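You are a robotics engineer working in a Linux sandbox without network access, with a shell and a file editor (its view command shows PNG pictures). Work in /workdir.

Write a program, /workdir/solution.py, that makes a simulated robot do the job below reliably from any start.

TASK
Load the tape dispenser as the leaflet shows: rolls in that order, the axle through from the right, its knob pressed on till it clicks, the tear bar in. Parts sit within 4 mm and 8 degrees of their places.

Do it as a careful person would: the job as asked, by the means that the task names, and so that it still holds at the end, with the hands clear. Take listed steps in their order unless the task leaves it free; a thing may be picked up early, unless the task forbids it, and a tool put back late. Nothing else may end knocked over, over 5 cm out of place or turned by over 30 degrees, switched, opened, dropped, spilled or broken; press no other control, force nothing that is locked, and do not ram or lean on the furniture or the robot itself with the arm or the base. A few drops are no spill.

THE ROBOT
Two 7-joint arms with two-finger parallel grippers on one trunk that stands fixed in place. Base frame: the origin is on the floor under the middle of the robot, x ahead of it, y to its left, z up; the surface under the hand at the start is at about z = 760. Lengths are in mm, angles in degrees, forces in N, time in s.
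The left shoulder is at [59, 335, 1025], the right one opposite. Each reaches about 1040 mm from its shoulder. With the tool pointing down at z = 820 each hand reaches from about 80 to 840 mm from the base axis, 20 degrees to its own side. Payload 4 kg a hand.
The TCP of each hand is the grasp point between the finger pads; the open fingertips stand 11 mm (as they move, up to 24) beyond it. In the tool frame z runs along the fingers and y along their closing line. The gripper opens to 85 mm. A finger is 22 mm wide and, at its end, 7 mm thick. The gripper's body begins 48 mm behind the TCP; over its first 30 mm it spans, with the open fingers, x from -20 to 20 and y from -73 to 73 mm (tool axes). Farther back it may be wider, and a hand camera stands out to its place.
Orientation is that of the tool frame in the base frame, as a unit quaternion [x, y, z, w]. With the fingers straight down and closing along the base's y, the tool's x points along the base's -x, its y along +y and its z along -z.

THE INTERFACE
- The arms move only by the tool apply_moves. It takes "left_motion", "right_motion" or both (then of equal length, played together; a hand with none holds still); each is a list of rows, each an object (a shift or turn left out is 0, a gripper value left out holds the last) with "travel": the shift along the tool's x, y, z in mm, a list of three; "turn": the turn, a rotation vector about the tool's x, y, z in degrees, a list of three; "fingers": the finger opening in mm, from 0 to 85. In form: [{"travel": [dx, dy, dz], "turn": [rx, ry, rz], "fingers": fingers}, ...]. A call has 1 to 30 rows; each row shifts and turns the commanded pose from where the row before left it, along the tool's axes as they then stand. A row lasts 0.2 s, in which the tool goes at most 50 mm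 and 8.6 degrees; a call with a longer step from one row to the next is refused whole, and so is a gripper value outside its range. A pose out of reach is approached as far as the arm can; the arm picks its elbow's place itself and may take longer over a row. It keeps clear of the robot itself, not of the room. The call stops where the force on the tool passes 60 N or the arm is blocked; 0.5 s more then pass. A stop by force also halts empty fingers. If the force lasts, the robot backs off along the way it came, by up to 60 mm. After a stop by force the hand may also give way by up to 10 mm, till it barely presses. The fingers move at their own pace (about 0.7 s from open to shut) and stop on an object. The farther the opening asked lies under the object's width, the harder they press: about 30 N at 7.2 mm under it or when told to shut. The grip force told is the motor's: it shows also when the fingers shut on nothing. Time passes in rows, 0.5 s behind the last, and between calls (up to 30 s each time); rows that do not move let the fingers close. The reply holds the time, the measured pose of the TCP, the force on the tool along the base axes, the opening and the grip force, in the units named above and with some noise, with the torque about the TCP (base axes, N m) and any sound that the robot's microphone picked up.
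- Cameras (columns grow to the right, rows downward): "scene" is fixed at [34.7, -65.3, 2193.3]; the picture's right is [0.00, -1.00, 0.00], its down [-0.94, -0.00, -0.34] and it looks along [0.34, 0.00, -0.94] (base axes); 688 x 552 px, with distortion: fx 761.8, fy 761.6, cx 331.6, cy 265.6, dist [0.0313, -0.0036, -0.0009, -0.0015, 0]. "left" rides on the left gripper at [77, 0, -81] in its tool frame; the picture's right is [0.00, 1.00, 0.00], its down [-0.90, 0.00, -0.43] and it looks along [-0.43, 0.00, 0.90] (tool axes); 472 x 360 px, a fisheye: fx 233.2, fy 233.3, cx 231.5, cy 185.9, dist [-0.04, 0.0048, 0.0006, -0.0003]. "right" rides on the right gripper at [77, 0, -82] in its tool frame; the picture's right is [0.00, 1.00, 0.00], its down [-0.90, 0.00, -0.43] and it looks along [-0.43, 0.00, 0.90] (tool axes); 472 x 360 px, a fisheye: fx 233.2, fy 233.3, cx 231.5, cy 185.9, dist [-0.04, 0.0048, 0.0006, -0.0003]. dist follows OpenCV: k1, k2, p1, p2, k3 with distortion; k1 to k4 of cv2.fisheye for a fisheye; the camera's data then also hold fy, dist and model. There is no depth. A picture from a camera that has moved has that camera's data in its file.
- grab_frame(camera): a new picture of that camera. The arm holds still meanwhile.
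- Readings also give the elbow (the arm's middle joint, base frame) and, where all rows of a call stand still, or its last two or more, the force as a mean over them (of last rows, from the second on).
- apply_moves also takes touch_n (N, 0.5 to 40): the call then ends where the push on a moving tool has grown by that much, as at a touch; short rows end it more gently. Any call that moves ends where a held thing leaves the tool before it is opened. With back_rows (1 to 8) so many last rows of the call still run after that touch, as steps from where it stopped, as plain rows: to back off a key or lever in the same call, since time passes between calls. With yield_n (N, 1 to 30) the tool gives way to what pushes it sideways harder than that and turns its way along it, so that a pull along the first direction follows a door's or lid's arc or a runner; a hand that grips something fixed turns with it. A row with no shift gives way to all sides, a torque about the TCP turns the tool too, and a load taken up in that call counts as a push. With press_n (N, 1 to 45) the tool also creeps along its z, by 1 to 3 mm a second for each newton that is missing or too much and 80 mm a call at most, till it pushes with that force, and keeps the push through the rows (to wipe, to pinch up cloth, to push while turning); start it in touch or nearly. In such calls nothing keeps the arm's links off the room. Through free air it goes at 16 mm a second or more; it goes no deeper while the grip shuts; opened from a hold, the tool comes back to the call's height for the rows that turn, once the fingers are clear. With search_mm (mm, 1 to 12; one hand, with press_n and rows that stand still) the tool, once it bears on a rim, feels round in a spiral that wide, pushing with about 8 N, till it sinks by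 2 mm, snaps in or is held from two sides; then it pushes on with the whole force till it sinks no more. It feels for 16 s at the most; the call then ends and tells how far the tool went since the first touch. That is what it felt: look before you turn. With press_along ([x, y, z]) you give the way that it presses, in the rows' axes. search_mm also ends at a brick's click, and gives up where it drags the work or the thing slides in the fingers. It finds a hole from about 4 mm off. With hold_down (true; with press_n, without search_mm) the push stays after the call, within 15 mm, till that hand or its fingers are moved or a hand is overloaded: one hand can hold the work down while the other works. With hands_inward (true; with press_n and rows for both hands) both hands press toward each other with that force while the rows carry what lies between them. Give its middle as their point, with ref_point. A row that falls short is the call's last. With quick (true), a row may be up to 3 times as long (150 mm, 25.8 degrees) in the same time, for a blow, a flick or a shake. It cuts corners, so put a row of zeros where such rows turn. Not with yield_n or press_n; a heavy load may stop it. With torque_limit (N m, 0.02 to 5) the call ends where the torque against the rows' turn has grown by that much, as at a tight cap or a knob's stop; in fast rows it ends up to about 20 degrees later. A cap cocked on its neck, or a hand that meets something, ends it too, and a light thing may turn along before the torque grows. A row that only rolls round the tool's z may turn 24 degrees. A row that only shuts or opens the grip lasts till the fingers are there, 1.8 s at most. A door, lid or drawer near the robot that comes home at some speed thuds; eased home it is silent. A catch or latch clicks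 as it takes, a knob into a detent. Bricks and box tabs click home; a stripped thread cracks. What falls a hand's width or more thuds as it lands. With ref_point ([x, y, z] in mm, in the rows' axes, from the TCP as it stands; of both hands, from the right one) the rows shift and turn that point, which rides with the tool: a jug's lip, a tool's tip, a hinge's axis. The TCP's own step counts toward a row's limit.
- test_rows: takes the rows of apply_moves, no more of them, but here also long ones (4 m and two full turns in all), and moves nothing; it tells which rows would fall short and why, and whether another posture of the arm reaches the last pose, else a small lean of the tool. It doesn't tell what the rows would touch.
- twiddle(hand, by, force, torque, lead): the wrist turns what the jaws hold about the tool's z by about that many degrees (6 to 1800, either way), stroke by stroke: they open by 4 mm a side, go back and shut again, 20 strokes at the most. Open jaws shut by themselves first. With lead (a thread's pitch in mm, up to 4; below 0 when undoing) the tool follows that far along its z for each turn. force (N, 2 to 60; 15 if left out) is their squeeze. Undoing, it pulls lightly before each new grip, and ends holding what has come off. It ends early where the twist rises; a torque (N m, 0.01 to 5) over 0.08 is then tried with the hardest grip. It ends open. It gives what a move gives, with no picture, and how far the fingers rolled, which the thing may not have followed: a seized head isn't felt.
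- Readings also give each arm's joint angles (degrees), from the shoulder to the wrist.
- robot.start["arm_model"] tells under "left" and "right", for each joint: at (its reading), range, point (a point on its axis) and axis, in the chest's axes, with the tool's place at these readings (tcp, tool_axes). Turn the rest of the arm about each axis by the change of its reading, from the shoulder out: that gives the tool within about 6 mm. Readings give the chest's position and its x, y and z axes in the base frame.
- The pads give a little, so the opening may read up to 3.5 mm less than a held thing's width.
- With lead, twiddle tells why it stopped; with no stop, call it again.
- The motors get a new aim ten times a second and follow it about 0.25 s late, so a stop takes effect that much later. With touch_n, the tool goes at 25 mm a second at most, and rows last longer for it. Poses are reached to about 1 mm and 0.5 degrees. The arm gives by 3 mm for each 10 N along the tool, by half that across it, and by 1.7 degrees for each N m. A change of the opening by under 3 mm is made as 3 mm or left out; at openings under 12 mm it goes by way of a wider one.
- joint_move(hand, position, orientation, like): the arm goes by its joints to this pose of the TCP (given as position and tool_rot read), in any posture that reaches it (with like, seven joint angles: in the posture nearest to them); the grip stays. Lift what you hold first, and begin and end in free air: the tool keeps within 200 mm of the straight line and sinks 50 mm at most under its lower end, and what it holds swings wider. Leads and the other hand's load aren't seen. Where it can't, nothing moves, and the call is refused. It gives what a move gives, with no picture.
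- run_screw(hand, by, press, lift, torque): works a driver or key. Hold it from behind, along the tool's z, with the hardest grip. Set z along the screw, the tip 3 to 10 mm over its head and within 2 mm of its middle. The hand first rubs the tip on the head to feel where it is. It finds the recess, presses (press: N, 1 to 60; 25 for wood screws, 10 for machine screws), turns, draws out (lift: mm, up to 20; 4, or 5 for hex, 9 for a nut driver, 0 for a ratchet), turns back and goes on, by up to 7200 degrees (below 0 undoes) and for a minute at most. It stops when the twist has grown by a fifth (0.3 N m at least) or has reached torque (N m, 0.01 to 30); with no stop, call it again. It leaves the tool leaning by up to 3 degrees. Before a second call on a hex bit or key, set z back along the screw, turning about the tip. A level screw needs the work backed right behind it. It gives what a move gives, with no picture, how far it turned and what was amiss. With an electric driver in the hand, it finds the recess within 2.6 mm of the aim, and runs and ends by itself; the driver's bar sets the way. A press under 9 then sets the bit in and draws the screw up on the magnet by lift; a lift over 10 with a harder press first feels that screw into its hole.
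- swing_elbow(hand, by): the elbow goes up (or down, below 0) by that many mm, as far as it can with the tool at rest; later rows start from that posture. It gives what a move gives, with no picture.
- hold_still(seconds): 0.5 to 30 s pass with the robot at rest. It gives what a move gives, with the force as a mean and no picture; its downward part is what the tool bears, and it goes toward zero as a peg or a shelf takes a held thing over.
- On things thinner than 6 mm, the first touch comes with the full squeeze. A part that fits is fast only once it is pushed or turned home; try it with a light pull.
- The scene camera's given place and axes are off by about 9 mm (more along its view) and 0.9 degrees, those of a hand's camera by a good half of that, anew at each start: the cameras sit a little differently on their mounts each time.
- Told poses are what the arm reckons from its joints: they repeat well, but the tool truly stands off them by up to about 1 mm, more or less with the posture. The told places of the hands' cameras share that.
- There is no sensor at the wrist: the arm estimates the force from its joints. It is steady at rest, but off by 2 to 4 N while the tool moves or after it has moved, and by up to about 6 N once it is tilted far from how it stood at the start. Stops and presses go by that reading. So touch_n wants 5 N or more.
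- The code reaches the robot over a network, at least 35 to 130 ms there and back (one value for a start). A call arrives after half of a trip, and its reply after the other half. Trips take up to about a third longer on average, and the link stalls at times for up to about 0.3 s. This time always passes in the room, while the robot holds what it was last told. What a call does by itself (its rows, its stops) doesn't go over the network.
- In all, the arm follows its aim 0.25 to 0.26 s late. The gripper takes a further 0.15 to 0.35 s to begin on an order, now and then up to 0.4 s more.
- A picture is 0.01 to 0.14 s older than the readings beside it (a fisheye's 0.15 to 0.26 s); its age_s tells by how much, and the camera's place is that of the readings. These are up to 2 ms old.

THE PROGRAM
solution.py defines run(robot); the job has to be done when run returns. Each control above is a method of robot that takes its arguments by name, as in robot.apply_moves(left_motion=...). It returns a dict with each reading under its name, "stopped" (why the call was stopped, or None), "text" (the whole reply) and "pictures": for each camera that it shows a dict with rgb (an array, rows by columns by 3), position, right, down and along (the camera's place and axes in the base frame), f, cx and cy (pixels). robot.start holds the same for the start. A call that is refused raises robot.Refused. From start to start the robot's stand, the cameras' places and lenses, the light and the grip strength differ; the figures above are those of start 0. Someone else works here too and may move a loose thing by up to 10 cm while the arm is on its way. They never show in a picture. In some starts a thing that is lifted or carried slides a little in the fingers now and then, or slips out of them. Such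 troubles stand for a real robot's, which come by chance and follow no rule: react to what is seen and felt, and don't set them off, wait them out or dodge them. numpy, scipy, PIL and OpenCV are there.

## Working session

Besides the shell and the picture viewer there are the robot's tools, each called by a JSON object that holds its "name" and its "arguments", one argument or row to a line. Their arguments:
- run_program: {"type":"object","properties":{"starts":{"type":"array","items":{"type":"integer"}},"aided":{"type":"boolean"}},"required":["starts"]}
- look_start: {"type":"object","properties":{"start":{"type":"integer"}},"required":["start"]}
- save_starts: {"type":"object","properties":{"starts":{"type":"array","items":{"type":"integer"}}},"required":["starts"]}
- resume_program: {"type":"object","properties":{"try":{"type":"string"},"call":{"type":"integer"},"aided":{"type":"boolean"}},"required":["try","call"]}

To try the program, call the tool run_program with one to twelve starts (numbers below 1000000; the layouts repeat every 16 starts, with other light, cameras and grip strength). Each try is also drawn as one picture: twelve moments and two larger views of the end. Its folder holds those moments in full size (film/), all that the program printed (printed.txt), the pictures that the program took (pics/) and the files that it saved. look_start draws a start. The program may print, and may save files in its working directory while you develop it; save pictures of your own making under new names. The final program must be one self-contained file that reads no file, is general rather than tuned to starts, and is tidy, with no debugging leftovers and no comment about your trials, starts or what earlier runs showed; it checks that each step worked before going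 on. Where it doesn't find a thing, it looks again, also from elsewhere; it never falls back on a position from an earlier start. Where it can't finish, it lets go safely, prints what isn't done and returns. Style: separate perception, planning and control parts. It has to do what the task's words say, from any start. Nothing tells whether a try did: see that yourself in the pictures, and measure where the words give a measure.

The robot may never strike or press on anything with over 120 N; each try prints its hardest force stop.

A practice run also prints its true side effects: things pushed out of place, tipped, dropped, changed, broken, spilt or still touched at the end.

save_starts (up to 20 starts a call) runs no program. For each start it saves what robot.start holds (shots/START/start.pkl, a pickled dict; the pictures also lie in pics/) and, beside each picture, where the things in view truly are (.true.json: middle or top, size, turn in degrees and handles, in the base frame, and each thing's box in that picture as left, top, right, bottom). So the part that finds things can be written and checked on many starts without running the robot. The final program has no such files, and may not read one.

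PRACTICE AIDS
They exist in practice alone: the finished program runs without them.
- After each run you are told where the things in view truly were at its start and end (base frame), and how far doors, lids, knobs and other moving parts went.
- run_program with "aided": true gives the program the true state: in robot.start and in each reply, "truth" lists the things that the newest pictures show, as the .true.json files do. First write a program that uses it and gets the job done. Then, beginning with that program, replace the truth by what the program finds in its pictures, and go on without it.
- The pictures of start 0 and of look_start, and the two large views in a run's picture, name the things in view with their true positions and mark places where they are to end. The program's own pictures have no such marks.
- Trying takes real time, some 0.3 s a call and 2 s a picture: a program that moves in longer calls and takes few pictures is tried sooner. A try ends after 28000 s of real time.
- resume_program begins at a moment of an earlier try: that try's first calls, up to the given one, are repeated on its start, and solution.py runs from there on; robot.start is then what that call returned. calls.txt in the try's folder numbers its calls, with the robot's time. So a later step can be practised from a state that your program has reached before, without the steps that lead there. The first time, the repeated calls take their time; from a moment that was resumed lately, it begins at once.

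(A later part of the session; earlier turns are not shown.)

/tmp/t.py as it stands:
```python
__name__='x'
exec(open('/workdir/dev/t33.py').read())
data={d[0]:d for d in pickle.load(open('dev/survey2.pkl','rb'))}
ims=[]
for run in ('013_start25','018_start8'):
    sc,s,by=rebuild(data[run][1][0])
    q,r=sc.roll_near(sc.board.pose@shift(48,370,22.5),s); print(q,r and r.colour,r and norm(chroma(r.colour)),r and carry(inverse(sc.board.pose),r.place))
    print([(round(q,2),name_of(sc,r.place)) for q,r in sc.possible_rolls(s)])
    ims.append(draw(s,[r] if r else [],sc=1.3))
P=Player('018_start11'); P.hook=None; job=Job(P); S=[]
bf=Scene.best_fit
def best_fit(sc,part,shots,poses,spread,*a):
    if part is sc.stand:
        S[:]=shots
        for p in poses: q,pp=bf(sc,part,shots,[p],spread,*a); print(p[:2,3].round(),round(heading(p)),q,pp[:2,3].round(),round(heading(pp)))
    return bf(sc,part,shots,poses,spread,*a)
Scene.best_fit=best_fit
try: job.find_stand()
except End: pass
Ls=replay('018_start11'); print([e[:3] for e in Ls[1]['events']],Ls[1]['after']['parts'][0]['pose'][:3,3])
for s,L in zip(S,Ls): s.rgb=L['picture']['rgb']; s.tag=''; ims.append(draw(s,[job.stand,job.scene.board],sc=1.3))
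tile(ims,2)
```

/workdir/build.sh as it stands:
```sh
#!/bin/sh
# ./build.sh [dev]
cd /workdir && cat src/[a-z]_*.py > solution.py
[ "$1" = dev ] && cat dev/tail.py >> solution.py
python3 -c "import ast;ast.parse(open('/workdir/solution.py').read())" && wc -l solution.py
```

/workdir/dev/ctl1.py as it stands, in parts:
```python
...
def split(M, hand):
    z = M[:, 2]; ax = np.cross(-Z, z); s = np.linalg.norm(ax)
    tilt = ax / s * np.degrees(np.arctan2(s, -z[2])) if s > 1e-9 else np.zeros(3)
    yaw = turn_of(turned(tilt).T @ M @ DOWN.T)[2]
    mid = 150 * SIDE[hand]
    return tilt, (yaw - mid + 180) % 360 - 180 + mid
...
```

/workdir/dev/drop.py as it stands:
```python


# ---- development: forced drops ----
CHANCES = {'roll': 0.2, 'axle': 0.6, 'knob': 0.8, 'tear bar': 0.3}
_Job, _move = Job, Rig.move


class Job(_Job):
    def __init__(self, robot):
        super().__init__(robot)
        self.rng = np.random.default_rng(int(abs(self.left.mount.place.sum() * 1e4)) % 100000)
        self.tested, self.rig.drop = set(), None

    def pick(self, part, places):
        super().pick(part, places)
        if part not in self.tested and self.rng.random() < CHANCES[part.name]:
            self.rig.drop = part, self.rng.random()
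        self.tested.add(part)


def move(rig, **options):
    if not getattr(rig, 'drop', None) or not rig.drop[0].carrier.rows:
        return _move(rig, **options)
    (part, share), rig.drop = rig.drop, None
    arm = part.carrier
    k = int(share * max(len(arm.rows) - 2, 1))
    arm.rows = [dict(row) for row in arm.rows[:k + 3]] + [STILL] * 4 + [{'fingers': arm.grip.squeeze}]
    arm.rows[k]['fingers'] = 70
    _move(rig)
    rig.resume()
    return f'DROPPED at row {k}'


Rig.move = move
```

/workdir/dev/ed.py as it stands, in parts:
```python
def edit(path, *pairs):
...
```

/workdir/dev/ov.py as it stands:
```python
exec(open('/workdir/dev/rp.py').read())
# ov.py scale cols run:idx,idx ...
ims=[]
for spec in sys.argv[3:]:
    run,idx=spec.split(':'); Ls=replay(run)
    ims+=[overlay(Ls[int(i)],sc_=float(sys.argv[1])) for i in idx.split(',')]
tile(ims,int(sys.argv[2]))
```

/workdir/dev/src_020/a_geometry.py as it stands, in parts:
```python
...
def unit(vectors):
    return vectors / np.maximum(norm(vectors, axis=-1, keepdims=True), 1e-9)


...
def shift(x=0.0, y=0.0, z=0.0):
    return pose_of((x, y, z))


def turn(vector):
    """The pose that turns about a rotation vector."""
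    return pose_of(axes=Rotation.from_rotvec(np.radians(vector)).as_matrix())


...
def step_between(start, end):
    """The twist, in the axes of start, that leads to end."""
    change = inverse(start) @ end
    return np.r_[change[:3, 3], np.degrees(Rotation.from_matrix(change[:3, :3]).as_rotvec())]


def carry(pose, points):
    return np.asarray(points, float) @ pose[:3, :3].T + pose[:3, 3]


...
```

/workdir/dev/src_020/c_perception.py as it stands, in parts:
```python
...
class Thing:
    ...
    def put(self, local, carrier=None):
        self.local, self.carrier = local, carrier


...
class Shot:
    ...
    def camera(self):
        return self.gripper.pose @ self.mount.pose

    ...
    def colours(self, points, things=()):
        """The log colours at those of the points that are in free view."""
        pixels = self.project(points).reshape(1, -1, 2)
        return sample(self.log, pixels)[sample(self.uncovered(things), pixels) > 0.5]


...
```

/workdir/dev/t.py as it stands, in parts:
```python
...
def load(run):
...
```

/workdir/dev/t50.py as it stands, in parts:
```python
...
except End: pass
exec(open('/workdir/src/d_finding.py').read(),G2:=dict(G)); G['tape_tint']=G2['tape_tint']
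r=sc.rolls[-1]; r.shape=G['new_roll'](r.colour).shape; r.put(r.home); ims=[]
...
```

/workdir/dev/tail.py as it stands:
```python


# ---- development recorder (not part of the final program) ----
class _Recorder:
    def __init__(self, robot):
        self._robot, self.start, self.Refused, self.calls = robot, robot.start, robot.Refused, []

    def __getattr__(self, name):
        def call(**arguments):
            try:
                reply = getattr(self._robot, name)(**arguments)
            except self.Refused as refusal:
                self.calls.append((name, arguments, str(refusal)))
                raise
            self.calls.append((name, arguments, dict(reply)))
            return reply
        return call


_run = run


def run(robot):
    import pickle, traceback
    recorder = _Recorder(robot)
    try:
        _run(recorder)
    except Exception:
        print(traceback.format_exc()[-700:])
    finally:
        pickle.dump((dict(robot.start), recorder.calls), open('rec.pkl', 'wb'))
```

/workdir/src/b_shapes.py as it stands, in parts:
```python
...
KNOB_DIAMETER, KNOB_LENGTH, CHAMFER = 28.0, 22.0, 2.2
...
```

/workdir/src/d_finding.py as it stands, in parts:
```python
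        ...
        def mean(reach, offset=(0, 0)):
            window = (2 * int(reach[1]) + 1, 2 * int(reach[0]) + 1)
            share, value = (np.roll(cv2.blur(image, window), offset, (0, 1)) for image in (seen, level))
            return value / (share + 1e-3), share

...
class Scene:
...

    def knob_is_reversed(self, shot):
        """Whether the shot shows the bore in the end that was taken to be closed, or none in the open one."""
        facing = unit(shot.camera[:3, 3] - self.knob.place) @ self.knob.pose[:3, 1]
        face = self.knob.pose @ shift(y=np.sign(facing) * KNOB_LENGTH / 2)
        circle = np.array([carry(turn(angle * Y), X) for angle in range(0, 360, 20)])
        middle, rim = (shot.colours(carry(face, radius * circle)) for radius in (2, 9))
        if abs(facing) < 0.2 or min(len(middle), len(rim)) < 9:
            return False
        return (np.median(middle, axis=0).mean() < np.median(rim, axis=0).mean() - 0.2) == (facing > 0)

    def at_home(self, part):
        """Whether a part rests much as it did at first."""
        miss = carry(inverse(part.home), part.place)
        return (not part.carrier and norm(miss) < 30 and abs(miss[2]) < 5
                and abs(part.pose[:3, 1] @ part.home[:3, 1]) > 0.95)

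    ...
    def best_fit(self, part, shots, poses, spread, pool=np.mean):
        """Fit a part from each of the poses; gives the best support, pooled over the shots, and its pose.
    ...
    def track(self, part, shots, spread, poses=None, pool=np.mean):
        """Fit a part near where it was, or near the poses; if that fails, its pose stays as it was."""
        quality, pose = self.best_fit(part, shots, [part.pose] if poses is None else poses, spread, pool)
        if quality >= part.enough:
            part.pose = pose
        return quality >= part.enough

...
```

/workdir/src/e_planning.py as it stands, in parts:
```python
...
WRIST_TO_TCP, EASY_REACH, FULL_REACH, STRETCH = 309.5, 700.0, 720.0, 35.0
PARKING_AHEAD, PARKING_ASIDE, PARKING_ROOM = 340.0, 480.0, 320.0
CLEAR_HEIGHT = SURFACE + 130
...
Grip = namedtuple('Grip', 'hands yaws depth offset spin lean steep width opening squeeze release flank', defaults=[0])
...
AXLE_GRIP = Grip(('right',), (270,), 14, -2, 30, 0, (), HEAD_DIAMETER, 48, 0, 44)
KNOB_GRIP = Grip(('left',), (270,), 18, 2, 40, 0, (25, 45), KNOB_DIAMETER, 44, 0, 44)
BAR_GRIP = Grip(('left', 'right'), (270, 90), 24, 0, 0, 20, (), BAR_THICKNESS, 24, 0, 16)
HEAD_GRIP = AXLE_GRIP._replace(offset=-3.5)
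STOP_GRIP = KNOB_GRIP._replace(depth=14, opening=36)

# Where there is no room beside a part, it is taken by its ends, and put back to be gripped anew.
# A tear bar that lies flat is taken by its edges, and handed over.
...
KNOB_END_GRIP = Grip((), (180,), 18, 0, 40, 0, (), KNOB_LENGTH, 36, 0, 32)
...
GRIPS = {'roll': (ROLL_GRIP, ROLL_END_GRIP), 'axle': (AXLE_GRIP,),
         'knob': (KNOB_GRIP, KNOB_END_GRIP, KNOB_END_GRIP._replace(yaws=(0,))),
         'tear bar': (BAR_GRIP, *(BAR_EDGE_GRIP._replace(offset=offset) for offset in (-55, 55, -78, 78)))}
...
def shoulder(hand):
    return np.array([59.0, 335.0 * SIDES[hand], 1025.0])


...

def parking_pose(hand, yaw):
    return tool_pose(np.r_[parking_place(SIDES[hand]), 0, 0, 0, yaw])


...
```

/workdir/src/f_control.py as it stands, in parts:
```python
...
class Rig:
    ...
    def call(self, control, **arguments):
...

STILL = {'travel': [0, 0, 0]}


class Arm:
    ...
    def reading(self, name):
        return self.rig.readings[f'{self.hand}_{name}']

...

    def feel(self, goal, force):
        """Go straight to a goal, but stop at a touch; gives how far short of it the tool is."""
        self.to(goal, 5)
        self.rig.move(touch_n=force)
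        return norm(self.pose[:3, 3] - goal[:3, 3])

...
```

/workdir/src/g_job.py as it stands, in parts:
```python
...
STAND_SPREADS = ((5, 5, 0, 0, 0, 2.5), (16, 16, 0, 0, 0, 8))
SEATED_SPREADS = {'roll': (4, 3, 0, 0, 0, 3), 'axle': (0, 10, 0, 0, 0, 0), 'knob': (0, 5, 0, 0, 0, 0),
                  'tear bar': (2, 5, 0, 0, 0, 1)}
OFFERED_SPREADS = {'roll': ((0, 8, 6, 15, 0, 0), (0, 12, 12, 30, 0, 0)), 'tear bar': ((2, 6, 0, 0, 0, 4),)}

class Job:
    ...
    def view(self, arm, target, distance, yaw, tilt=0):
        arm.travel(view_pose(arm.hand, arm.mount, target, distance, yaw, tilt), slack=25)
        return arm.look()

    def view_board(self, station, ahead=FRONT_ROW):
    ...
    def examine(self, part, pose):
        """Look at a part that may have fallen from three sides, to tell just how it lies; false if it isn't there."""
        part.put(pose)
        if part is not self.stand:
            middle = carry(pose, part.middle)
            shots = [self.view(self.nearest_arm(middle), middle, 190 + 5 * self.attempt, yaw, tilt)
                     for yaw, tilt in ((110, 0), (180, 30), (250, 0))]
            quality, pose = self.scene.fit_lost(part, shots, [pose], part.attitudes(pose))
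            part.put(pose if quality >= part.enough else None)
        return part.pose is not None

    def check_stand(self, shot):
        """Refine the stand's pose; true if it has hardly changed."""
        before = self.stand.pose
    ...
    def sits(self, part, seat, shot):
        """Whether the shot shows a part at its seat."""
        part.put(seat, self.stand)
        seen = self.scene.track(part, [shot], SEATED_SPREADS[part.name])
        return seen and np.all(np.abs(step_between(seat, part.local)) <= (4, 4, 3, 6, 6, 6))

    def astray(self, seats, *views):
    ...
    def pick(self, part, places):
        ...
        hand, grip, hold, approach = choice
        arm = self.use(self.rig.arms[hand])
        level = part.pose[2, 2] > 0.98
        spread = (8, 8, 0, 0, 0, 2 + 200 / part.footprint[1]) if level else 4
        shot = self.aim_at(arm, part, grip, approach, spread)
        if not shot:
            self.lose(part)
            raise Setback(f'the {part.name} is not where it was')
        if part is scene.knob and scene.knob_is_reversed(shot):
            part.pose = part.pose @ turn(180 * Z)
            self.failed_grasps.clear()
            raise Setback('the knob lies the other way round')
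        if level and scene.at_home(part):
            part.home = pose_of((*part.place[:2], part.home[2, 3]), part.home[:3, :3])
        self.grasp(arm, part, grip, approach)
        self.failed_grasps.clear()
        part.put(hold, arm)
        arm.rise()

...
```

View /workdir/view/a.png

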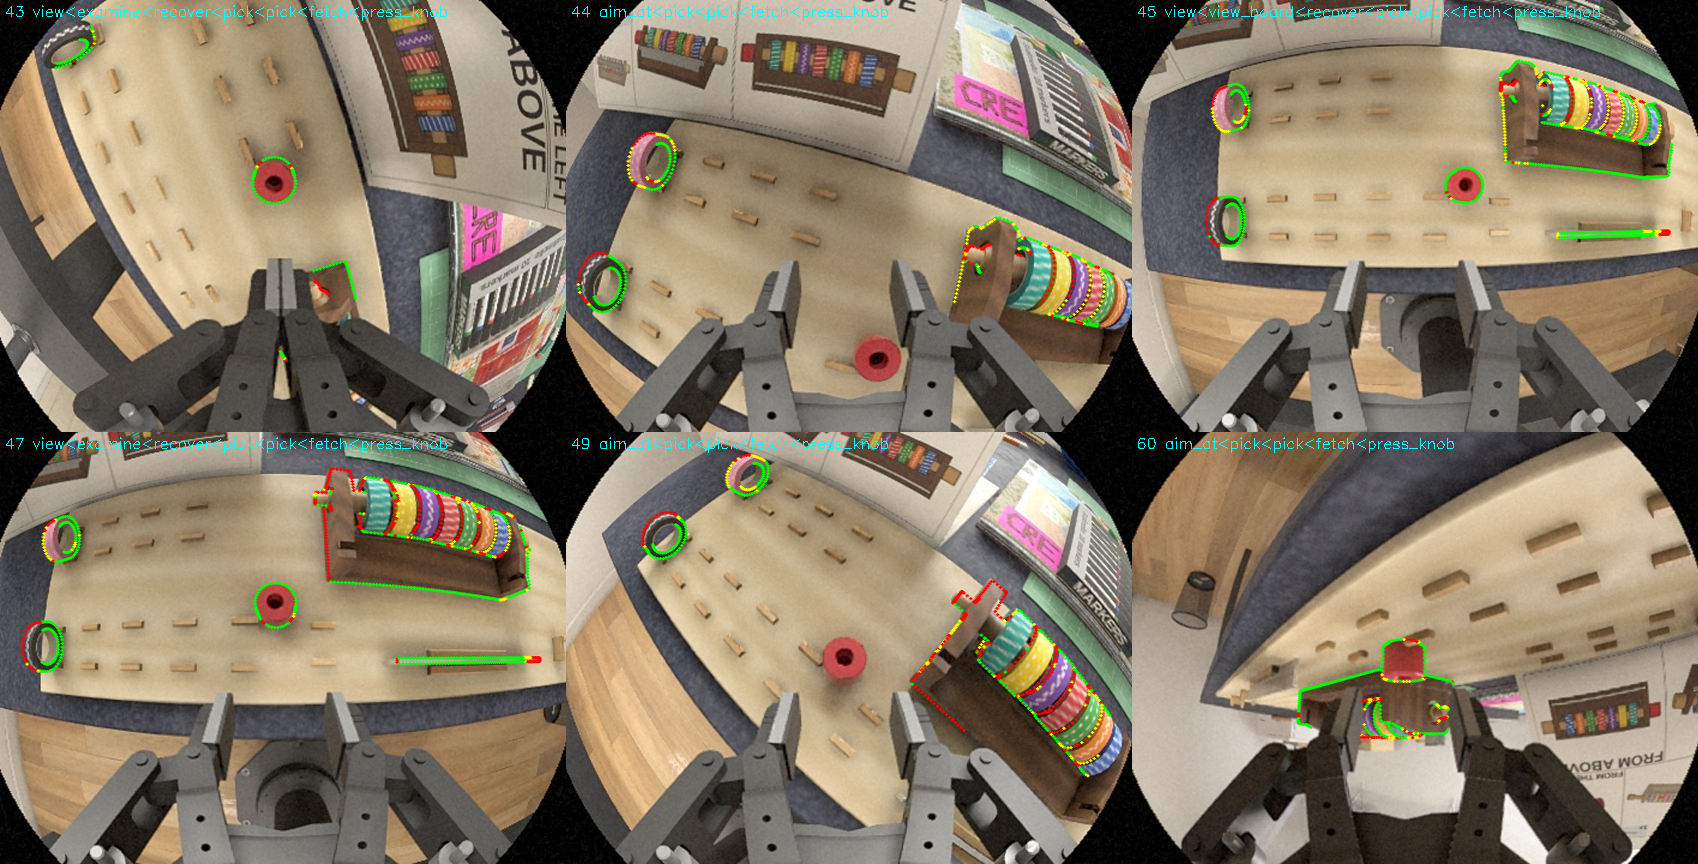

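```bash
cd /workdir; cat runs/024_start18/printed.txt | cut -c1-150; grep -n "roll3" runs/024_start18/trace.txt | cut -c1-220 | head -50
```

```text
roll 1: DROPPED at row 2
roll 2: DROPPED at row 7
roll 4: DROPPED at row 7
roll 7: DROPPED at row 3
the check of the rolls: the roll does not go into its slot
the check of the rolls: the roll is not seen in the fingers
the check of the rolls: the roll is not seen in the fingers
the check of the rolls: the roll is not where it was
the check of the rolls: the roll is not where it was
the check of the rolls: the roll is not where it was
the check of the rolls: the roll is not where it was
the check of the rolls: the roll is not where it was
the check of the rolls: the roll is not where it was
the final check: not seen in place: roll
The dispenser is loaded.
14:13 #35 90s r aim_at<pick<pick<fetch<LR | roll3 0.80 [0.9, 1.0, 0.2] | #37 8  r:d[0.5, -0.4, 0.3] F[-1, 0, -1] | "roll 1: DROPPED at row 2"
15:14 #41 101s r view_board<recover<pick<pick<fetch<LR | knob 0.79 [0.5, 1.0, -1.4, 0.1, 0.0, 0.8] | roll1 0.83 [0.2, 0.9, -0.4, -0.8, -0.0, -1.3] | roll2 0.85 [0.1, 0.5, -0.6, -1.3, 0.0, -0.2] | roll4 0.76 [-0.1, -0.1, 
18:17 #48 115s l examine<recover<pick<pick<fetch<LR | roll3 0.73 [-1.4, 0.5, -1.1, 1.8, -0.0, -1.2] | roll3 0.73 [725, 39, 792]
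19:18 #51 125s r aim_at<pick<pick<fetch<LR | roll3 0.80 [2.2, 0.8, -0.6] | #53 8  r:d[-0.7, 0.1, -0.9] F[-1, 2, 0]
20:19 #56 133s r look_at_held<hover<LR | roll3 0.81 [-0.9, 2.2, 0.7] | stand 0.81 [1.2, -0.5, 0.2] | #58 8  r:d[-0.2, 1.3, -0.2] F[-1, 0, 2]
21:20 #60 137s r astray<confirm<LR | stand 0.79 [0.1, 0.1, -0.0] | roll3 0.69 [0.5, 0.8, 0.0]
56:55 #180 342s r view_stand<astray<check_rolls | stand 0.71 [0.5, -0.3, 0.0] | roll3 0.44 [-0.7, 2.1, -0.0] | roll5 0.64 [-1.6, 0.4, 1.0] | roll2 0.60 [-1.6, 0.2, -0.1] | roll6 0.81 [1.8, 0.5, -0.0] | roll4 0.63 [1.5, 0
57:56 #182 344s r view_stand<astray<check_rolls | stand 0.78 [-0.4, -0.2, 0.1] | roll3 0.38 [-0.5, 2.2, 0.0]
58:57 #184 348s r aim_at<pick<pick<fetch<LR<check_rolls | stand 0.69 [0.0, 0.9, -0.0] | stand 0.69 [0.0, 0.9, -0.0] | roll3 0.61 [-0.3, -1.9, -1.2] | #186 8  r:d[-0.2, -0.5, -0.5] F[0, 0, 2]
59:58 #189 354s r look_at_held<hover<LR<check_rolls | roll3 0.78 [3.0, -1.1, -0.7] | stand 0.69 [-0.0, 0.2, -0.0] | stand 0.69 [-0.0, 0.2, -0.0] | #191 8 stopped in row 4 (right hand): the force on the tool changed r:d[0
60:59 #193 359s r look_at_held<hover<LR<check_rolls | roll3 0.42 [4.5, -2.4, 7.8] | roll3 0.32 [-0.0, -9.3, 6.8, -8.5, -0.9, -4.1] | "the check of the rolls: the roll is not seen in the fingers"
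61:60 #195 360s r look_at_held<hover<LR<check_rolls | roll3 0.41 [4.4, -2.3, 8.0] | roll3 0.34 [-0.0, -7.4, 5.1, -9.0, 0.5, 4.1] | "the check of the rolls: the roll is not seen in the fingers" | #197 6 stopped in row 7 (
62:61 #200 369s r aim_at<pick<pick<fetch<LR<check_rolls | roll3 0.43 [-1.3, -0.9, 1.7] | "the check of the rolls: the roll is not where it was"
63:62 #203 377s l view_board<recover<pick<pick<fetch<LR<check_rolls | knob 0.82 [-0.9, 2.1, -1.0, -0.4, 0.0, 0.4] | roll0 0.90 [-0.2, 0.7, -1.4, -0.4, -0.0, -0.3] | roll8 0.64 [1.4, 0.5, -0.6, -4.1, 0.0, -1.2] | roll3 0.
66:65 #209 387s l examine<recover<pick<pick<fetch<LR<check_rolls | roll3 0.69 [-0.7, -5.5, -2.2, -8.3, 0.0, 8.8] | roll3 0.69 [724, 39, 790]
67:66 #212 397s r aim_at<pick<pick<fetch<LR<check_rolls | roll3 0.39 [-1.2, -3.5, 1.9] | "the check of the rolls: the roll is not where it was"
68:67 #215 406s l view_board<recover<pick<pick<fetch<LR<check_rolls | knob 0.82 [-1.4, 2.0, -1.7, -0.2, 0.0, 0.4] | roll0 0.88 [-0.4, 0.6, -1.4, -0.3, -0.0, -0.6] | roll8 0.64 [1.6, 0.7, -1.0, -1.9, 0.0, -1.2] | roll3 0.
69:68 #217 408s l view_board<recover<pick<pick<fetch<LR<check_rolls | roll0 0.95 [-0.4, 0.3, -1.2, -0.9, -0.0, 0.1] | roll8 0.62 [1.3, 0.2, -1.2, -1.1, -0.0, -0.6] | roll3 0.48 [724, 38, 795] | roll3 0.51 [725, 36, 791]
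70:69 #220 418s r view_board<recover<pick<pick<fetch<LR<check_rolls | knob 0.78 [0.2, 0.9, -1.4, 0.9, 0.0, -0.1] | roll0 0.77 [0.5, 0.0, -0.3, -1.0, 0.0, -0.0] | roll3 0.76 [723, 40, 795] | roll3 0.77 [723, 39, 797]
73:72 #227 432s l examine<recover<pick<pick<fetch<LR<check_rolls | roll3 0.67 [1.6, -0.2, -6.1, -4.3, 0.0, -2.8] | roll3 0.68 [724, 39, 791]
74:73 #230 442s r aim_at<pick<pick<fetch<LR<check_rolls | roll3 0.44 [1.2, 2.1, 0.2] | "the check of the rolls: the roll is not where it was"
75:74 #233 449s l view_board<recover<pick<pick<fetch<LR<check_rolls | knob 0.81 [-0.8, 1.7, -0.9, -0.6, 0.1, 0.6] | roll0 0.92 [0.0, 0.3, -1.0, -0.3, -0.0, -0.5] | roll8 0.59 [1.1, -0.3, -0.6, -1.4, 0.0, -1.1] | roll3 0.
78:77 #239 459s l examine<recover<pick<pick<fetch<LR<check_rolls | roll3 0.63 [-4.0, -7.5, -12.5, -7.5, 0.2, 7.8] | roll3 0.63 [725, 39, 788]
79:78 #242 469s r aim_at<pick<pick<fetch<LR<check_rolls | roll3 0.40 [-2.0, -3.0, 1.4] | "the check of the rolls: the roll is not where it was"
80:79 #245 477s l view_board<recover<pick<pick<fetch<LR<check_rolls | knob 0.81 [-0.9, 1.7, -0.7, -0.2, 0.0, 0.4] | roll0 0.90 [-0.4, 0.3, -1.0, -0.4, -0.0, -0.4] | roll8 0.63 [1.0, 0.3, -0.7, -3.6, -0.0, -1.4] | roll3 0
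83:82 #251 487s l examine<recover<pick<pick<fetch<LR<check_rolls | roll3 0.70 [5.5, 0.6, -12.2, -9.7, 0.1, -3.6] | roll3 0.70 [724, 39, 790]
84:83 #254 496s r aim_at<pick<pick<fetch<LR<check_rolls | roll3 0.39 [1.2, 2.7, 1.6] | "the check of the rolls: the roll is not where it was"
85:84 #257 505s l view_board<recover<pick<pick<fetch<LR<check_rolls | knob 0.80 [-1.4, 2.0, -0.7, -0.1, 0.1, 0.9] | roll0 0.90 [-0.3, 0.5, -1.1, -0.3, -0.0, -0.5] | roll8 0.63 [1.4, 0.3, -0.5, -3.8, 0.0, -1.7] | roll3 0.
88:87 #263 514s l examine<recover<pick<pick<fetch<LR<check_rolls | roll3 0.65 [-1.0, -6.6, -6.6, -7.0, 0.2, 7.4] | roll3 0.65 [725, 39, 789]
89:88 #266 525s r aim_at<pick<pick<fetch<LR<check_rolls | roll3 0.45 [-1.2, -2.3, 1.7] | #268 8  r:d[0.5, 0.2, 0.9] F[-1, 1, -1]
90:89 #271 533s r look_at_held<hover<LR<check_rolls | roll3 0.77 [-1.6, 8.0, 0.3] | stand 0.66 [0.3, 0.3, 0.1] | stand 0.66 [0.3, 0.4, 0.1] | #273 8  r:d[0.2, -0.6, -0.5] F[0, 1, 0]
91:90 #275 538s r astray<confirm<LR<check_rolls | stand 0.72 [0.0, -0.6, -0.2] | roll3 0.75 [-0.2, -0.2, 0.8]
92:91 #277 542s r view_stand<astray<check_rolls | stand 0.64 [-0.2, 0.2, 0.1] | stand 0.64 [-0.2, 0.2, 0.1] | roll3 0.67 [0.3, -0.7, 0.5] | roll5 0.00  | roll2 0.60 [-1.3, 0.5, 0.3] | roll6 0.82 [2.3, 0.5, 0.1] | roll4 0
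102:101 #304 594s r view_stand<astray<check_rolls | stand 0.61 [-0.5, 0.1, 0.1] | stand 0.60 [-0.5, 0.1, 0.1] | roll3 0.63 [0.2, -0.8, 0.5] | roll5 0.74 [-0.9, 0.1, -0.8] | roll2 0.57 [-1.3, 1.0, 2.4] | roll6 0.86 [2.0, 
118:117 #366 701s r view_stand<astray<inspect | stand 0.61 [0.1, -0.8, 0.0] | stand 0.61 [0.1, -0.8, 0.0] | roll3 0.41 [-0.3, 1.4, 0.3] | roll5 0.66 [-1.9, 0.1, 1.0] | roll2 0.62 [-1.5, 0.4, -0.1] | roll6 0.90 [1.7, 0.5,
119:118 #368 704s r view_stand<astray<inspect | stand 0.59 [0.0, 0.3, -0.0] | stand 0.59 [0.0, 0.4, -0.0] | roll3 0.29 [-0.8, 2.3, 1.3] | "the final check: not seen in place: roll"
120:119 #370 706s r view_stand<astray<inspect | stand 0.73 [0.3, -0.1, -0.1] | roll3 0.52 [0.4, -1.1, 0.5] | roll5 0.64 [-1.7, 0.0, 0.3] | roll2 0.59 [-1.5, 0.2, -0.3] | roll6 0.86 [2.1, 0.3, -0.1] | roll4 0.62 [1.6, 0.8
```

```bash
cd /workdir; timeout 560 python3 dev/ov.py 1.3 3 024_start18:55,56,57,59,61,66
```

```text
(no output)
```

View /workdir/view/a.png

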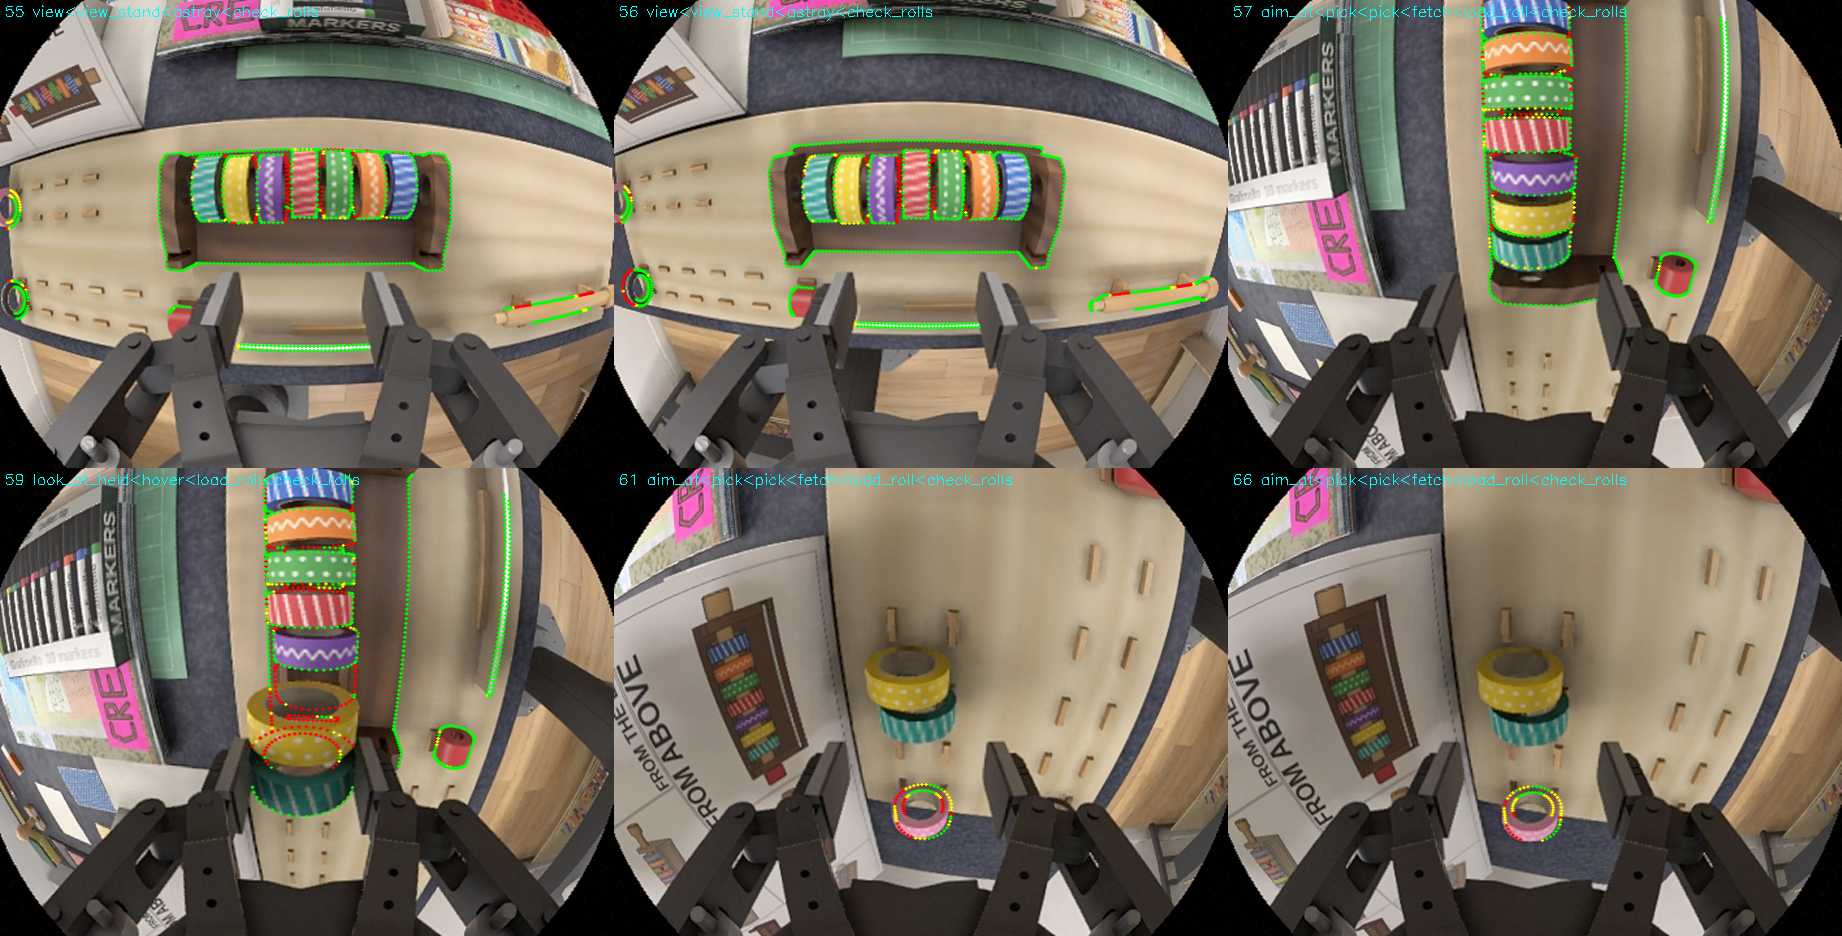

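```bash
cd /workdir; cat dev/rp.py; for r in runs/02[0-4]_start*; do [ -f $r/trace.txt ] && echo $r; done | tr '\n' ' '
```

```text
"""exec me. replay(run, current=False) -> looks (list of dict) ; each look has shot, stack, events, state"""
exec(open('/workdir/dev/t.py').read())
import copy,io,contextlib
class End(BaseException): pass
class Player:
    class Refused(Exception): pass
    def __init__(s,run):
        s.start,s.calls=pickle.load(open(f'/workdir/runs/{run}/rec.pkl','rb')); s.i=0; s.t=0
    def __getattr__(s,name):
        def call(**a):
            if s.i>=len(s.calls) or s.calls[s.i][0]!=name: raise End
            r=s.calls[s.i][2]; s.i+=1
            if isinstance(r,str): raise s.Refused(r)
            s.t=r.get('t',s.t)
            if s.hook: s.hook(name,s.calls[s.i-1][1],r)
            return r
        return call
def label(job,p):
    if p.name!='roll': return p.name
    return 'roll%d'%job.scene.rolls.index(p) if p in job.scene.rolls else 'cand'
def replay(run,current=False,cache=True):
    cf=f'/workdir/runs/{run}/looks.pkl'
    if cache and not current and os.path.exists(cf): return pickle.load(open(cf,'rb'))
    G=dict(__name__='x')
    src=''.join(open(f).read() for f in sorted(glob.glob('/workdir/src/[a-z]_*.py'))) if current else open(f'/workdir/runs/{run}/solution.py').read()
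    exec(compile(src,run,'exec'),G)
    P=Player(run); P.hook=None; job=G['Job'](P); looks=[]
    def state():
        sc=job.scene
        return dict(board=sc.board.pose,parts=[dict(name=p.name,label=label(job,p),pose=p.pose.copy(),local=p.local.copy(),carrier=getattr(p.carrier,'hand',getattr(p.carrier,'name',None)),colour=getattr(p,'colour',None)) for p in sc.parts()],mounts={h:a.mount.pose.copy() for h,a in job.rig.arms.items()})
    def close():
        if looks and 'after' not in looks[-1]: looks[-1]['after']=state()
    def hook(name,a,r):
        close()
        if name!='grab_frame' and looks:
            opts={k:v for k,v in a.items() if 'motion' not in k and k not in('ref_point','position','orientation','like')}
            if opts or r.get('stopped') or r.get('heard'):
                looks[-1]['events'].append(('call',P.i,r['t'],opts,(r.get('stopped') or '')[:60],r.get('heard'),{h:(np.array(r[h+'_position']),np.array(r[h+'_wrist_force']),r[h+'_width'],job.rig.arms[h].aim[:3,3].copy()) for h in SIDES if h+'_motion' in a}))
    P.hook=hook
    look0=G['Arm'].look
    def look(arm):
        s=look0(arm); st=[]; f=sys._getframe(1)
        while f and f.f_code.co_name!='persist': st.append(f.f_code.co_name); f=f.f_back
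        looks.append(dict(i=len(looks),call=P.i,t=P.t,hand=arm.hand,stack='<'.join(st),picture=P.calls[P.i-1][2]['pictures'][arm.hand],tool=arm.pose,opening=arm.reading('width'),before=state(),events=[]))
        return s
    G['Arm'].look=look
    bf=G['Scene'].best_fit
    def best_fit(sc,part,shots,poses,spread,*a,**k):
        q,pose=bf(sc,part,shots,poses,spread,*a,**k)
        looks[-1]['events'].append(('fit',label(job,part),q,pose,step_between(poses[0],pose) if pose is not None and len(poses)==1 else None,getattr(part,'colour',None))); return q,pose
    G['Scene'].best_fit=best_fit
    G['print']=lambda *a:looks[-1]['events'].append(('say',' '.join(map(str,a))))
    try: job.run()
    except End: looks[-1]['events'].append(('say','-- replay ended'))
    close()
    if not current: pickle.dump(looks,open(cf,'wb'))
    return looks
def trace(looks,lo=0,hi=999,cands=False):
    for L in looks[lo:hi]:
        out=[]
        for e in L['events']:
            if e[0]=='fit' and (cands or e[1]!='cand'): out.append(f"{e[1]} {e[2]:.2f} "+(str(np.round(e[4][np.abs(e[4])>1e-6],1).tolist()) if e[4] is not None and e[1]!='cand' else str(np.round(e[3][:3,3]).astype(int).tolist()) if e[3] is not None else ''))
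            if e[0]=='say': out.append('"'+e[1][-60:]+'"')
            if e[0]=='call': out.append(f"#{e[1]} {list(e[3].values())[0] if e[3] else ''} {e[4]} {e[5] or ''}"+' '.join(f"{h[0]}:d{np.round(v[0]-v[3],1).tolist()} F{np.round(v[1]).astype(int).tolist()}" for h,v in e[6].items()))
        print(L['i'],f"#{L['call']} {L['t']:.0f}s",L['hand'][0],L['stack'].replace('view<','').replace('load_roll','LR'),'|',' | '.join(out))
def rebuild(L,when='before',mount='after'):
    """scene and shot of a look, with the current source"""
    st=L[when]; sc=Scene(); sc.board.pose=st['board']; by={}
    if sc.board.pose is not None: sc.leaflet.pose=sc.board.pose@shift(113,253,-11.5)@turn(-60*Y)
    m=Thing('camera',[],L[mount]['mounts'][L['hand']].copy()); s=Shot(L['picture'],m,L['tool'],L['opening']); s.rgb=L['picture']['rgb']; s.tag=f"{L['i']} {L['stack']}"
    for p in st['parts']:
        if p['name']=='roll':
            t=new_roll(p['colour']); sc.rolls.append(t)
            if p['carrier']=='stand': t.shape[0].tint=tape_tint(t.colour-STAND_ON_BOARD)
        else: t={'stand':sc.stand,'axle':sc.axle,'knob':sc.knob,'tear bar':sc.bar}[p['name']]
        c=sc.stand if p['carrier']=='stand' else Thing('tool',[],p['pose']@inverse(p['local'])) if p['carrier'] else None
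        t.put(p['local'].copy(),c); by[p['label']]=t
    return sc,s,by
def overlay(L,when='after',sc_=1.5,crop=None,only=None):
    sc,s,by=rebuild(L,when); return draw(s,[by[o] for o in only] if only else sc.parts(),sc.parts(),sc=sc_,crop=crop)
runs/020_start11 runs/020_start29 runs/020_start30 runs/020_start32 runs/020_start33 runs/020_start36 runs/020_start38 runs/020_start39 runs/022_start1 runs/022_start8 runs/024_start1 runs/024_start10 runs/024_start18 
```

```bash
cd /workdir; cat > dev/t61.py <<'E'
exec(open('/workdir/dev/rp.py').read())
rows=[]
for f in sorted(glob.glob('/workdir/runs/0[12]*_start*/looks.pkl')):
    run=f.split('/')[-2]
    if int(run[:3])<17: continue
    Ls=pickle.load(open(f,'rb'))
    for L in Ls:
        st=L['stack']
        if not st.startswith('view<view_stand<astray') and not st.startswith('astray<confirm'): continue
        kind='confirm' if 'confirm' in st else 'check' if 'check_rolls' in st else 'final'
        for e in L['events']:
            if e[0]=='fit' and e[1]!='stand':
                rows.append((kind,e[1][:4],e[2],run,L['i'],e[1],None if e[4] is None else np.round(e[4],1).tolist()))
for kind in ('confirm','check','final'):
    for nm in ('roll','axle','knob','tear'):
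        q=np.array([r[2] for r in rows if r[0]==kind and r[1]==nm])
        if len(q): print(kind,nm,len(q),np.round(np.percentile(q,[0,1,5,25,50]),2))
for r in rows:
    if r[2]<0.5: print(r[0],round(r[2],2),*r[3:])
E
timeout 500 python3 dev/t61.py
```

```text
confirm roll 236 [0.45 0.53 0.6  0.65 0.7 ]
confirm axle 30 [0.08 0.1  0.15 0.67 0.69]
confirm knob 24 [0.49 0.49 0.5  0.54 0.6 ]
confirm tear 20 [0.23 0.32 0.67 0.84 0.88]
check roll 223 [0.   0.39 0.51 0.64 0.7 ]
final roll 159 [0.29 0.34 0.45 0.6  0.67]
final axle 22 [0.6  0.6  0.63 0.66 0.68]
final knob 22 [0.68 0.68 0.71 0.77 0.8 ]
final tear 22 [0.52 0.53 0.54 0.61 0.69]
final 0.49 017_start5 70 roll7 [1.4, 0.8, 0.0, 0.0, 0.0, 0.9]
check 0.44 018_start13 39 roll7 [2.7, 0.7, 0.0, 0.0, 0.0, -0.8]
confirm 0.14 018_start14 56 axle [0.0, 8.0, 0.0, 0.0, 0.0, 0.0]
confirm 0.08 018_start14 57 axle [-0.0, -6.2, 0.0, 0.0, 0.0, -0.0]
confirm 0.16 018_start14 58 axle [0.0, -5.0, 0.0, 0.0, 0.0, -0.0]
confirm 0.23 019_start38 51 tear bar [6.7, -6.3, -0.0, 0.0, 0.0, 2.6]
check 0.47 019_start39 39 roll6 [1.8, 3.7, 0.0, 0.0, 0.0, 0.3]
final 0.46 020_start11 53 roll5 [1.5, 0.6, 0.0, 0.0, 0.0, 0.8]
confirm 0.48 020_start29 30 roll5 [-0.6, -0.5, 0.0, 0.0, 0.0, -1.2]
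check 0.43 020_start29 34 roll8 [2.6, 0.8, 0.0, 0.0, 0.0, -1.3]
check 0.39 020_start29 35 roll8 [2.7, 1.1, 0.0, 0.0, 0.0, 0.2]
confirm 0.45 020_start29 38 roll8 [1.1, -0.7, 0.0, 0.0, 0.0, 0.4]
final 0.45 020_start29 53 roll8 [1.3, -0.6, 0.0, 0.0, 0.0, 0.3]
final 0.48 020_start30 50 roll7 [-0.6, 0.7, 0.0, 0.0, 0.0, -1.3]
confirm 0.49 020_start33 44 knob [0.0, 0.7, 0.0, 0.0, 0.0, 0.0]
check 0.46 022_start8 39 roll2 [-1.6, 4.0, -0.0, 0.0, 0.0, -0.3]
check 0.4 022_start8 39 roll1 [-3.3, -0.1, -0.0, 0.0, 0.0, -1.0]
confirm 0.5 022_start8 55 knob [0.0, 0.5, -0.0, 0.0, 0.0, 0.0]
final 0.34 022_start8 67 roll2 [-1.9, 3.5, -0.0, 0.0, 0.0, -0.5]
final 0.34 022_start8 67 roll1 [-2.6, -0.1, -0.0, 0.0, 0.0, -0.2]
final 0.45 022_start8 68 roll2 [-2.0, 0.6, -0.0, 0.0, 0.0, 0.5]
final 0.34 022_start8 68 roll1 [-3.1, 0.1, -0.0, 0.0, 0.0, -0.8]
final 0.39 022_start8 69 roll2 [-2.0, 3.4, 0.0, 0.0, 0.0, -0.2]
final 0.48 022_start8 69 roll8 [-1.0, 0.1, 0.0, 0.0, 0.0, -1.7]
final 0.37 022_start8 69 roll1 [-2.9, 0.0, 0.0, 0.0, 0.0, 0.4]
final 0.5 022_start8 70 roll2 [-2.4, 0.7, 0.0, 0.0, 0.0, 0.3]
final 0.44 022_start8 70 roll1 [-3.4, -0.1, 0.0, 0.0, 0.0, -0.5]
final 0.45 022_start8 71 roll2 [-1.0, 1.6, -0.0, 0.0, 0.0, 3.3]
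final 0.48 022_start8 71 roll1 [-0.2, 0.2, -0.0, 0.0, 0.0, 1.0]
check 0.44 024_start18 55 roll3 [-0.7, 2.1, 0.0, 0.0, 0.0, -0.0]
check 0.38 024_start18 56 roll3 [-0.5, 2.2, 0.0, 0.0, 0.0, 0.0]
check 0.0 024_start18 91 roll5 None
check 0.0 024_start18 92 roll5 None
check 0.41 024_start18 101 roll4 [-0.2, 0.9, 0.0, 0.0, 0.0, -0.8]
final 0.41 024_start18 117 roll3 [-0.3, 1.4, 0.0, 0.0, 0.0, 0.3]
final 0.29 024_start18 118 roll3 [-0.8, 2.3, 0.0, 0.0, 0.0, 1.3]
```

```bash
cd /workdir; cp -r src dev/src_024; cat > /tmp/e1.py <<'E'
exec(open('/workdir/dev/ed.py').read())
edit('e_planning.py',
("= 340.0, 480.0, 320.0","= 420.0, 540.0, 320.0"),
("KNOB_GRIP = Grip(('left',), (270,), 18, 2, 40, 0, (25, 45), KNOB_DIAMETER, 44, 0, 44)",
 "KNOB_GRIP = Grip(('left',), (270,), 18, 2, 40, 0, (), KNOB_DIAMETER, 44, 0, 44)"),
("STOP_GRIP = KNOB_GRIP._replace(depth=14, opening=36)\n",
 "STOP_GRIP = KNOB_GRIP._replace(depth=14, opening=36)\nKNOB_LEAN_GRIP = KNOB_GRIP._replace(hands=(), depth=19, offset=0, steep=(25, 45))\n"),
("(KNOB_GRIP, KNOB_END_GRIP,","(KNOB_GRIP, KNOB_LEAN_GRIP, KNOB_END_GRIP,"),
('''def parking_pose(hand, yaw):''','''def elbow_droop(hand, tool, elbow):
    """How far the elbow has swung from its highest place, about the line from the shoulder to the wrist."""
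    line = carry(tool, -WRIST_TO_TCP * Z) - shoulder(hand)
    return np.degrees(np.arccos(np.clip(unit(np.cross(line, Z)) @ unit(np.cross(line, elbow - shoulder(hand))), -1, 1)))


def parking_pose(hand, yaw):'''),
)
edit('f_control.py',
('''    def feel(self, goal, force):''','''    def raise_elbow(self):
        """Going round in circles winds the elbow down, toward the joints' limits; this brings it back up."""
        if elbow_droop(self.hand, self.pose, self.reading('elbow')) > MAX_DROOP:
            self.rig.call('swing_elbow', hand=self.hand, by=250)
            self.aim = self.pose

    def feel(self, goal, force):'''),
("STILL = {'travel': [0, 0, 0]}\n","STILL = {'travel': [0, 0, 0]}\nMAX_DROOP = 55.0\n"),
)
edit('d_finding.py',
(("    def knob_is_reversed(self, shot):","    def at_home(self, part):"),'''    def turn_knob_round(self, shots):
        """Reverse the knob's pose if the shots show its bore in the other end; true if so."""
        circle, votes = np.array([carry(turn(angle * Y), X) for angle in range(0, 360, 20)]), 0
        for shot in shots:
            facing = unit(shot.camera[:3, 3] - self.knob.place) @ self.knob.pose[:3, 1]
            face = self.knob.pose @ shift(y=np.sign(facing) * KNOB_LENGTH / 2)
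            middle, rim = (shot.colours(carry(face, radius * circle)) for radius in (2, 9))
            if abs(facing) > 0.2 and min(len(middle), len(rim)) > 8:
                bored = np.median(middle, axis=0).mean() < np.median(rim, axis=0).mean() - 0.2
                votes += facing if bored else -facing
        if votes > 0:
            self.knob.pose = self.knob.pose @ turn(180 * Z)
        return votes > 0

'''))
edit('g_job.py',
(("SEATED_SPREADS = ","OFFERED_SPREADS = "),'''
# How a part is checked at its seat: the spread of the fit, the support that is enough, and the miss that is allowed.
# A roll among its neighbours shows little of its outline, but its colour tells it.
SEAT_CHECKS = {'roll': ((4, 3, 0, 0, 0, 3), 0.28, 6), 'axle': ((0, 10, 0, 0, 0, 0), 0.45, 4),
               'knob': ((0, 5, 0, 0, 0, 0), 0.45, 4), 'tear bar': ((2, 5, 0, 0, 0, 1), 0.45, 4)}
'''),
('''        seen = self.scene.track(part, [shot], SEATED_SPREADS[part.name])
        return seen and np.all(np.abs(step_between(seat, part.local)) <= (4, 4, 3, 6, 6, 6))
''','''        spread, enough, miss = SEAT_CHECKS[part.name]
        quality, pose = self.scene.best_fit(part, [shot], [part.pose], spread)
        if quality >= enough:
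            part.pose = pose
        return quality >= enough and np.abs(step_between(seat, part.local)).max() <= miss
'''),
('''slack=25)
''','''slack=25)
        arm.raise_elbow()
'''),
('''            part.put(pose if quality >= part.enough else None)
        return part.pose is not None
''','''            part.put(pose if quality >= part.enough else None)
            if part is self.scene.knob and part.pose is not None:
                self.scene.turn_knob_round(shots)
        return part.pose is not None
'''),
('''scene.knob_is_reversed(shot):
            part.pose = part.pose @ turn(180 * Z)
''','''scene.turn_knob_round([shot]):
'''),
)
E
python3 /tmp/e1.py; sed -n 1,25p src/g_job.py; cat dev/ed.py
```

```text
# ----------------------------------------------------------------------------------------------
# The job
# ----------------------------------------------------------------------------------------------

STANDOFF = 55.0
STATIONS = (330, 200, 70, -60, -190, -320)
FRONT_ROW, BACK_ROW = -25.0, 100.0
NUDGES = (0.0, 0.0, -1.0, 1.0, 0.0, -2.0, 2.0, 0.0, 0.0, 0.0)
ATTEMPTS = len(NUDGES)
PECKS = (0.0, -1.6, 1.6, -3.2, 3.2, 4.8)
STAND_SPREADS = ((5, 5, 0, 0, 0, 2.5), (16, 16, 0, 0, 0, 8))

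# How a part is checked at its seat: the spread of the fit, the support that is enough, and the miss that is allowed.
# A roll among its neighbours shows little of its outline, but its colour tells it.
SEAT_CHECKS = {'roll': ((4, 3, 0, 0, 0, 3), 0.28, 6), 'axle': ((0, 10, 0, 0, 0, 0), 0.45, 4),
               'knob': ((0, 5, 0, 0, 0, 0), 0.45, 4), 'tear bar': ((2, 5, 0, 0, 0, 1), 0.45, 4)}
OFFERED_SPREADS = {'roll': ((0, 8, 6, 15, 0, 0), (0, 12, 12, 30, 0, 0)), 'tear bar': ((2, 6, 0, 0, 0, 4),)}


class Job:
    """The steps of the job. Each one checks its result, and can be tried again from where it failed."""

    def __init__(self, robot):
def edit(path, *pairs):
    s=open('/workdir/src/'+path).read()
    for old,new in pairs:
        if isinstance(old,tuple):
            a=s.index(old[0]); b=s.index(old[1],a) if old[1] else len(s); s=s[:a]+new+s[b:]
        else:
            assert s.count(old)==1,(old,s.count(old)); s=s.replace(old,new)
    open('/workdir/src/'+path,'w').write(s)
```

```bash
cd /workdir; ./build.sh && timeout 400 python3 dev/dry.py | tail -5; cat dev/drop.py dev/tail.py >> solution.py; echo "MAX_DROOP = 35.0" >> solution.py
```

```text
2009 solution.py
Traceback (most recent call last):
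  File "/workdir/dev/dry.py", line 41, in <module>
    j.run(); print(k,round(f.t),f.n,{h:np.round(w).tolist() for h,w in f.worst.items()},round(f.near))
    ~~~~~^^
  File "/workdir/src/g_job.py", line 62, in run
    while steps and self.persist(*steps[0]):
                    ~~~~~~~~~~~~^^^^^^^^^^^
  File "/workdir/src/g_job.py", line 53, in persist
    step()
    ~~~~^^
  File "/workdir/src/g_job.py", line 357, in find_stand
    self.calibrate()
    ~~~~~~~~~~~~~~^^
  File "/workdir/src/g_job.py", line 365, in calibrate
    shots = [self.view(arm, middle, 190 + 10 * self.attempt, yaw) for yaw in (270, 90)]
             ~~~~~~~~~^^^^^^^^^^^^^^^^^^^^^^^^^^^^^^^^^^^^^^^^^^^
  File "/workdir/src/g_job.py", line 86, in view
    arm.raise_elbow()
    ~~~~~~~~~~~~~~~^^
  File "/workdir/src/f_control.py", line 165, in raise_elbow
    if elbow_droop(self.hand, self.pose, self.reading('elbow')) > MAX_DROOP:
                                         ~~~~~~~~~~~~^^^^^^^^^
  File "/workdir/src/f_control.py", line 80, in reading
    return self.rig.readings[f'{self.hand}_{name}']
           ~~~~~~~~~~~~~~~~~^^^^^^^^^^^^^^^^^^^^^^^
KeyError: 'right_elbow'
```

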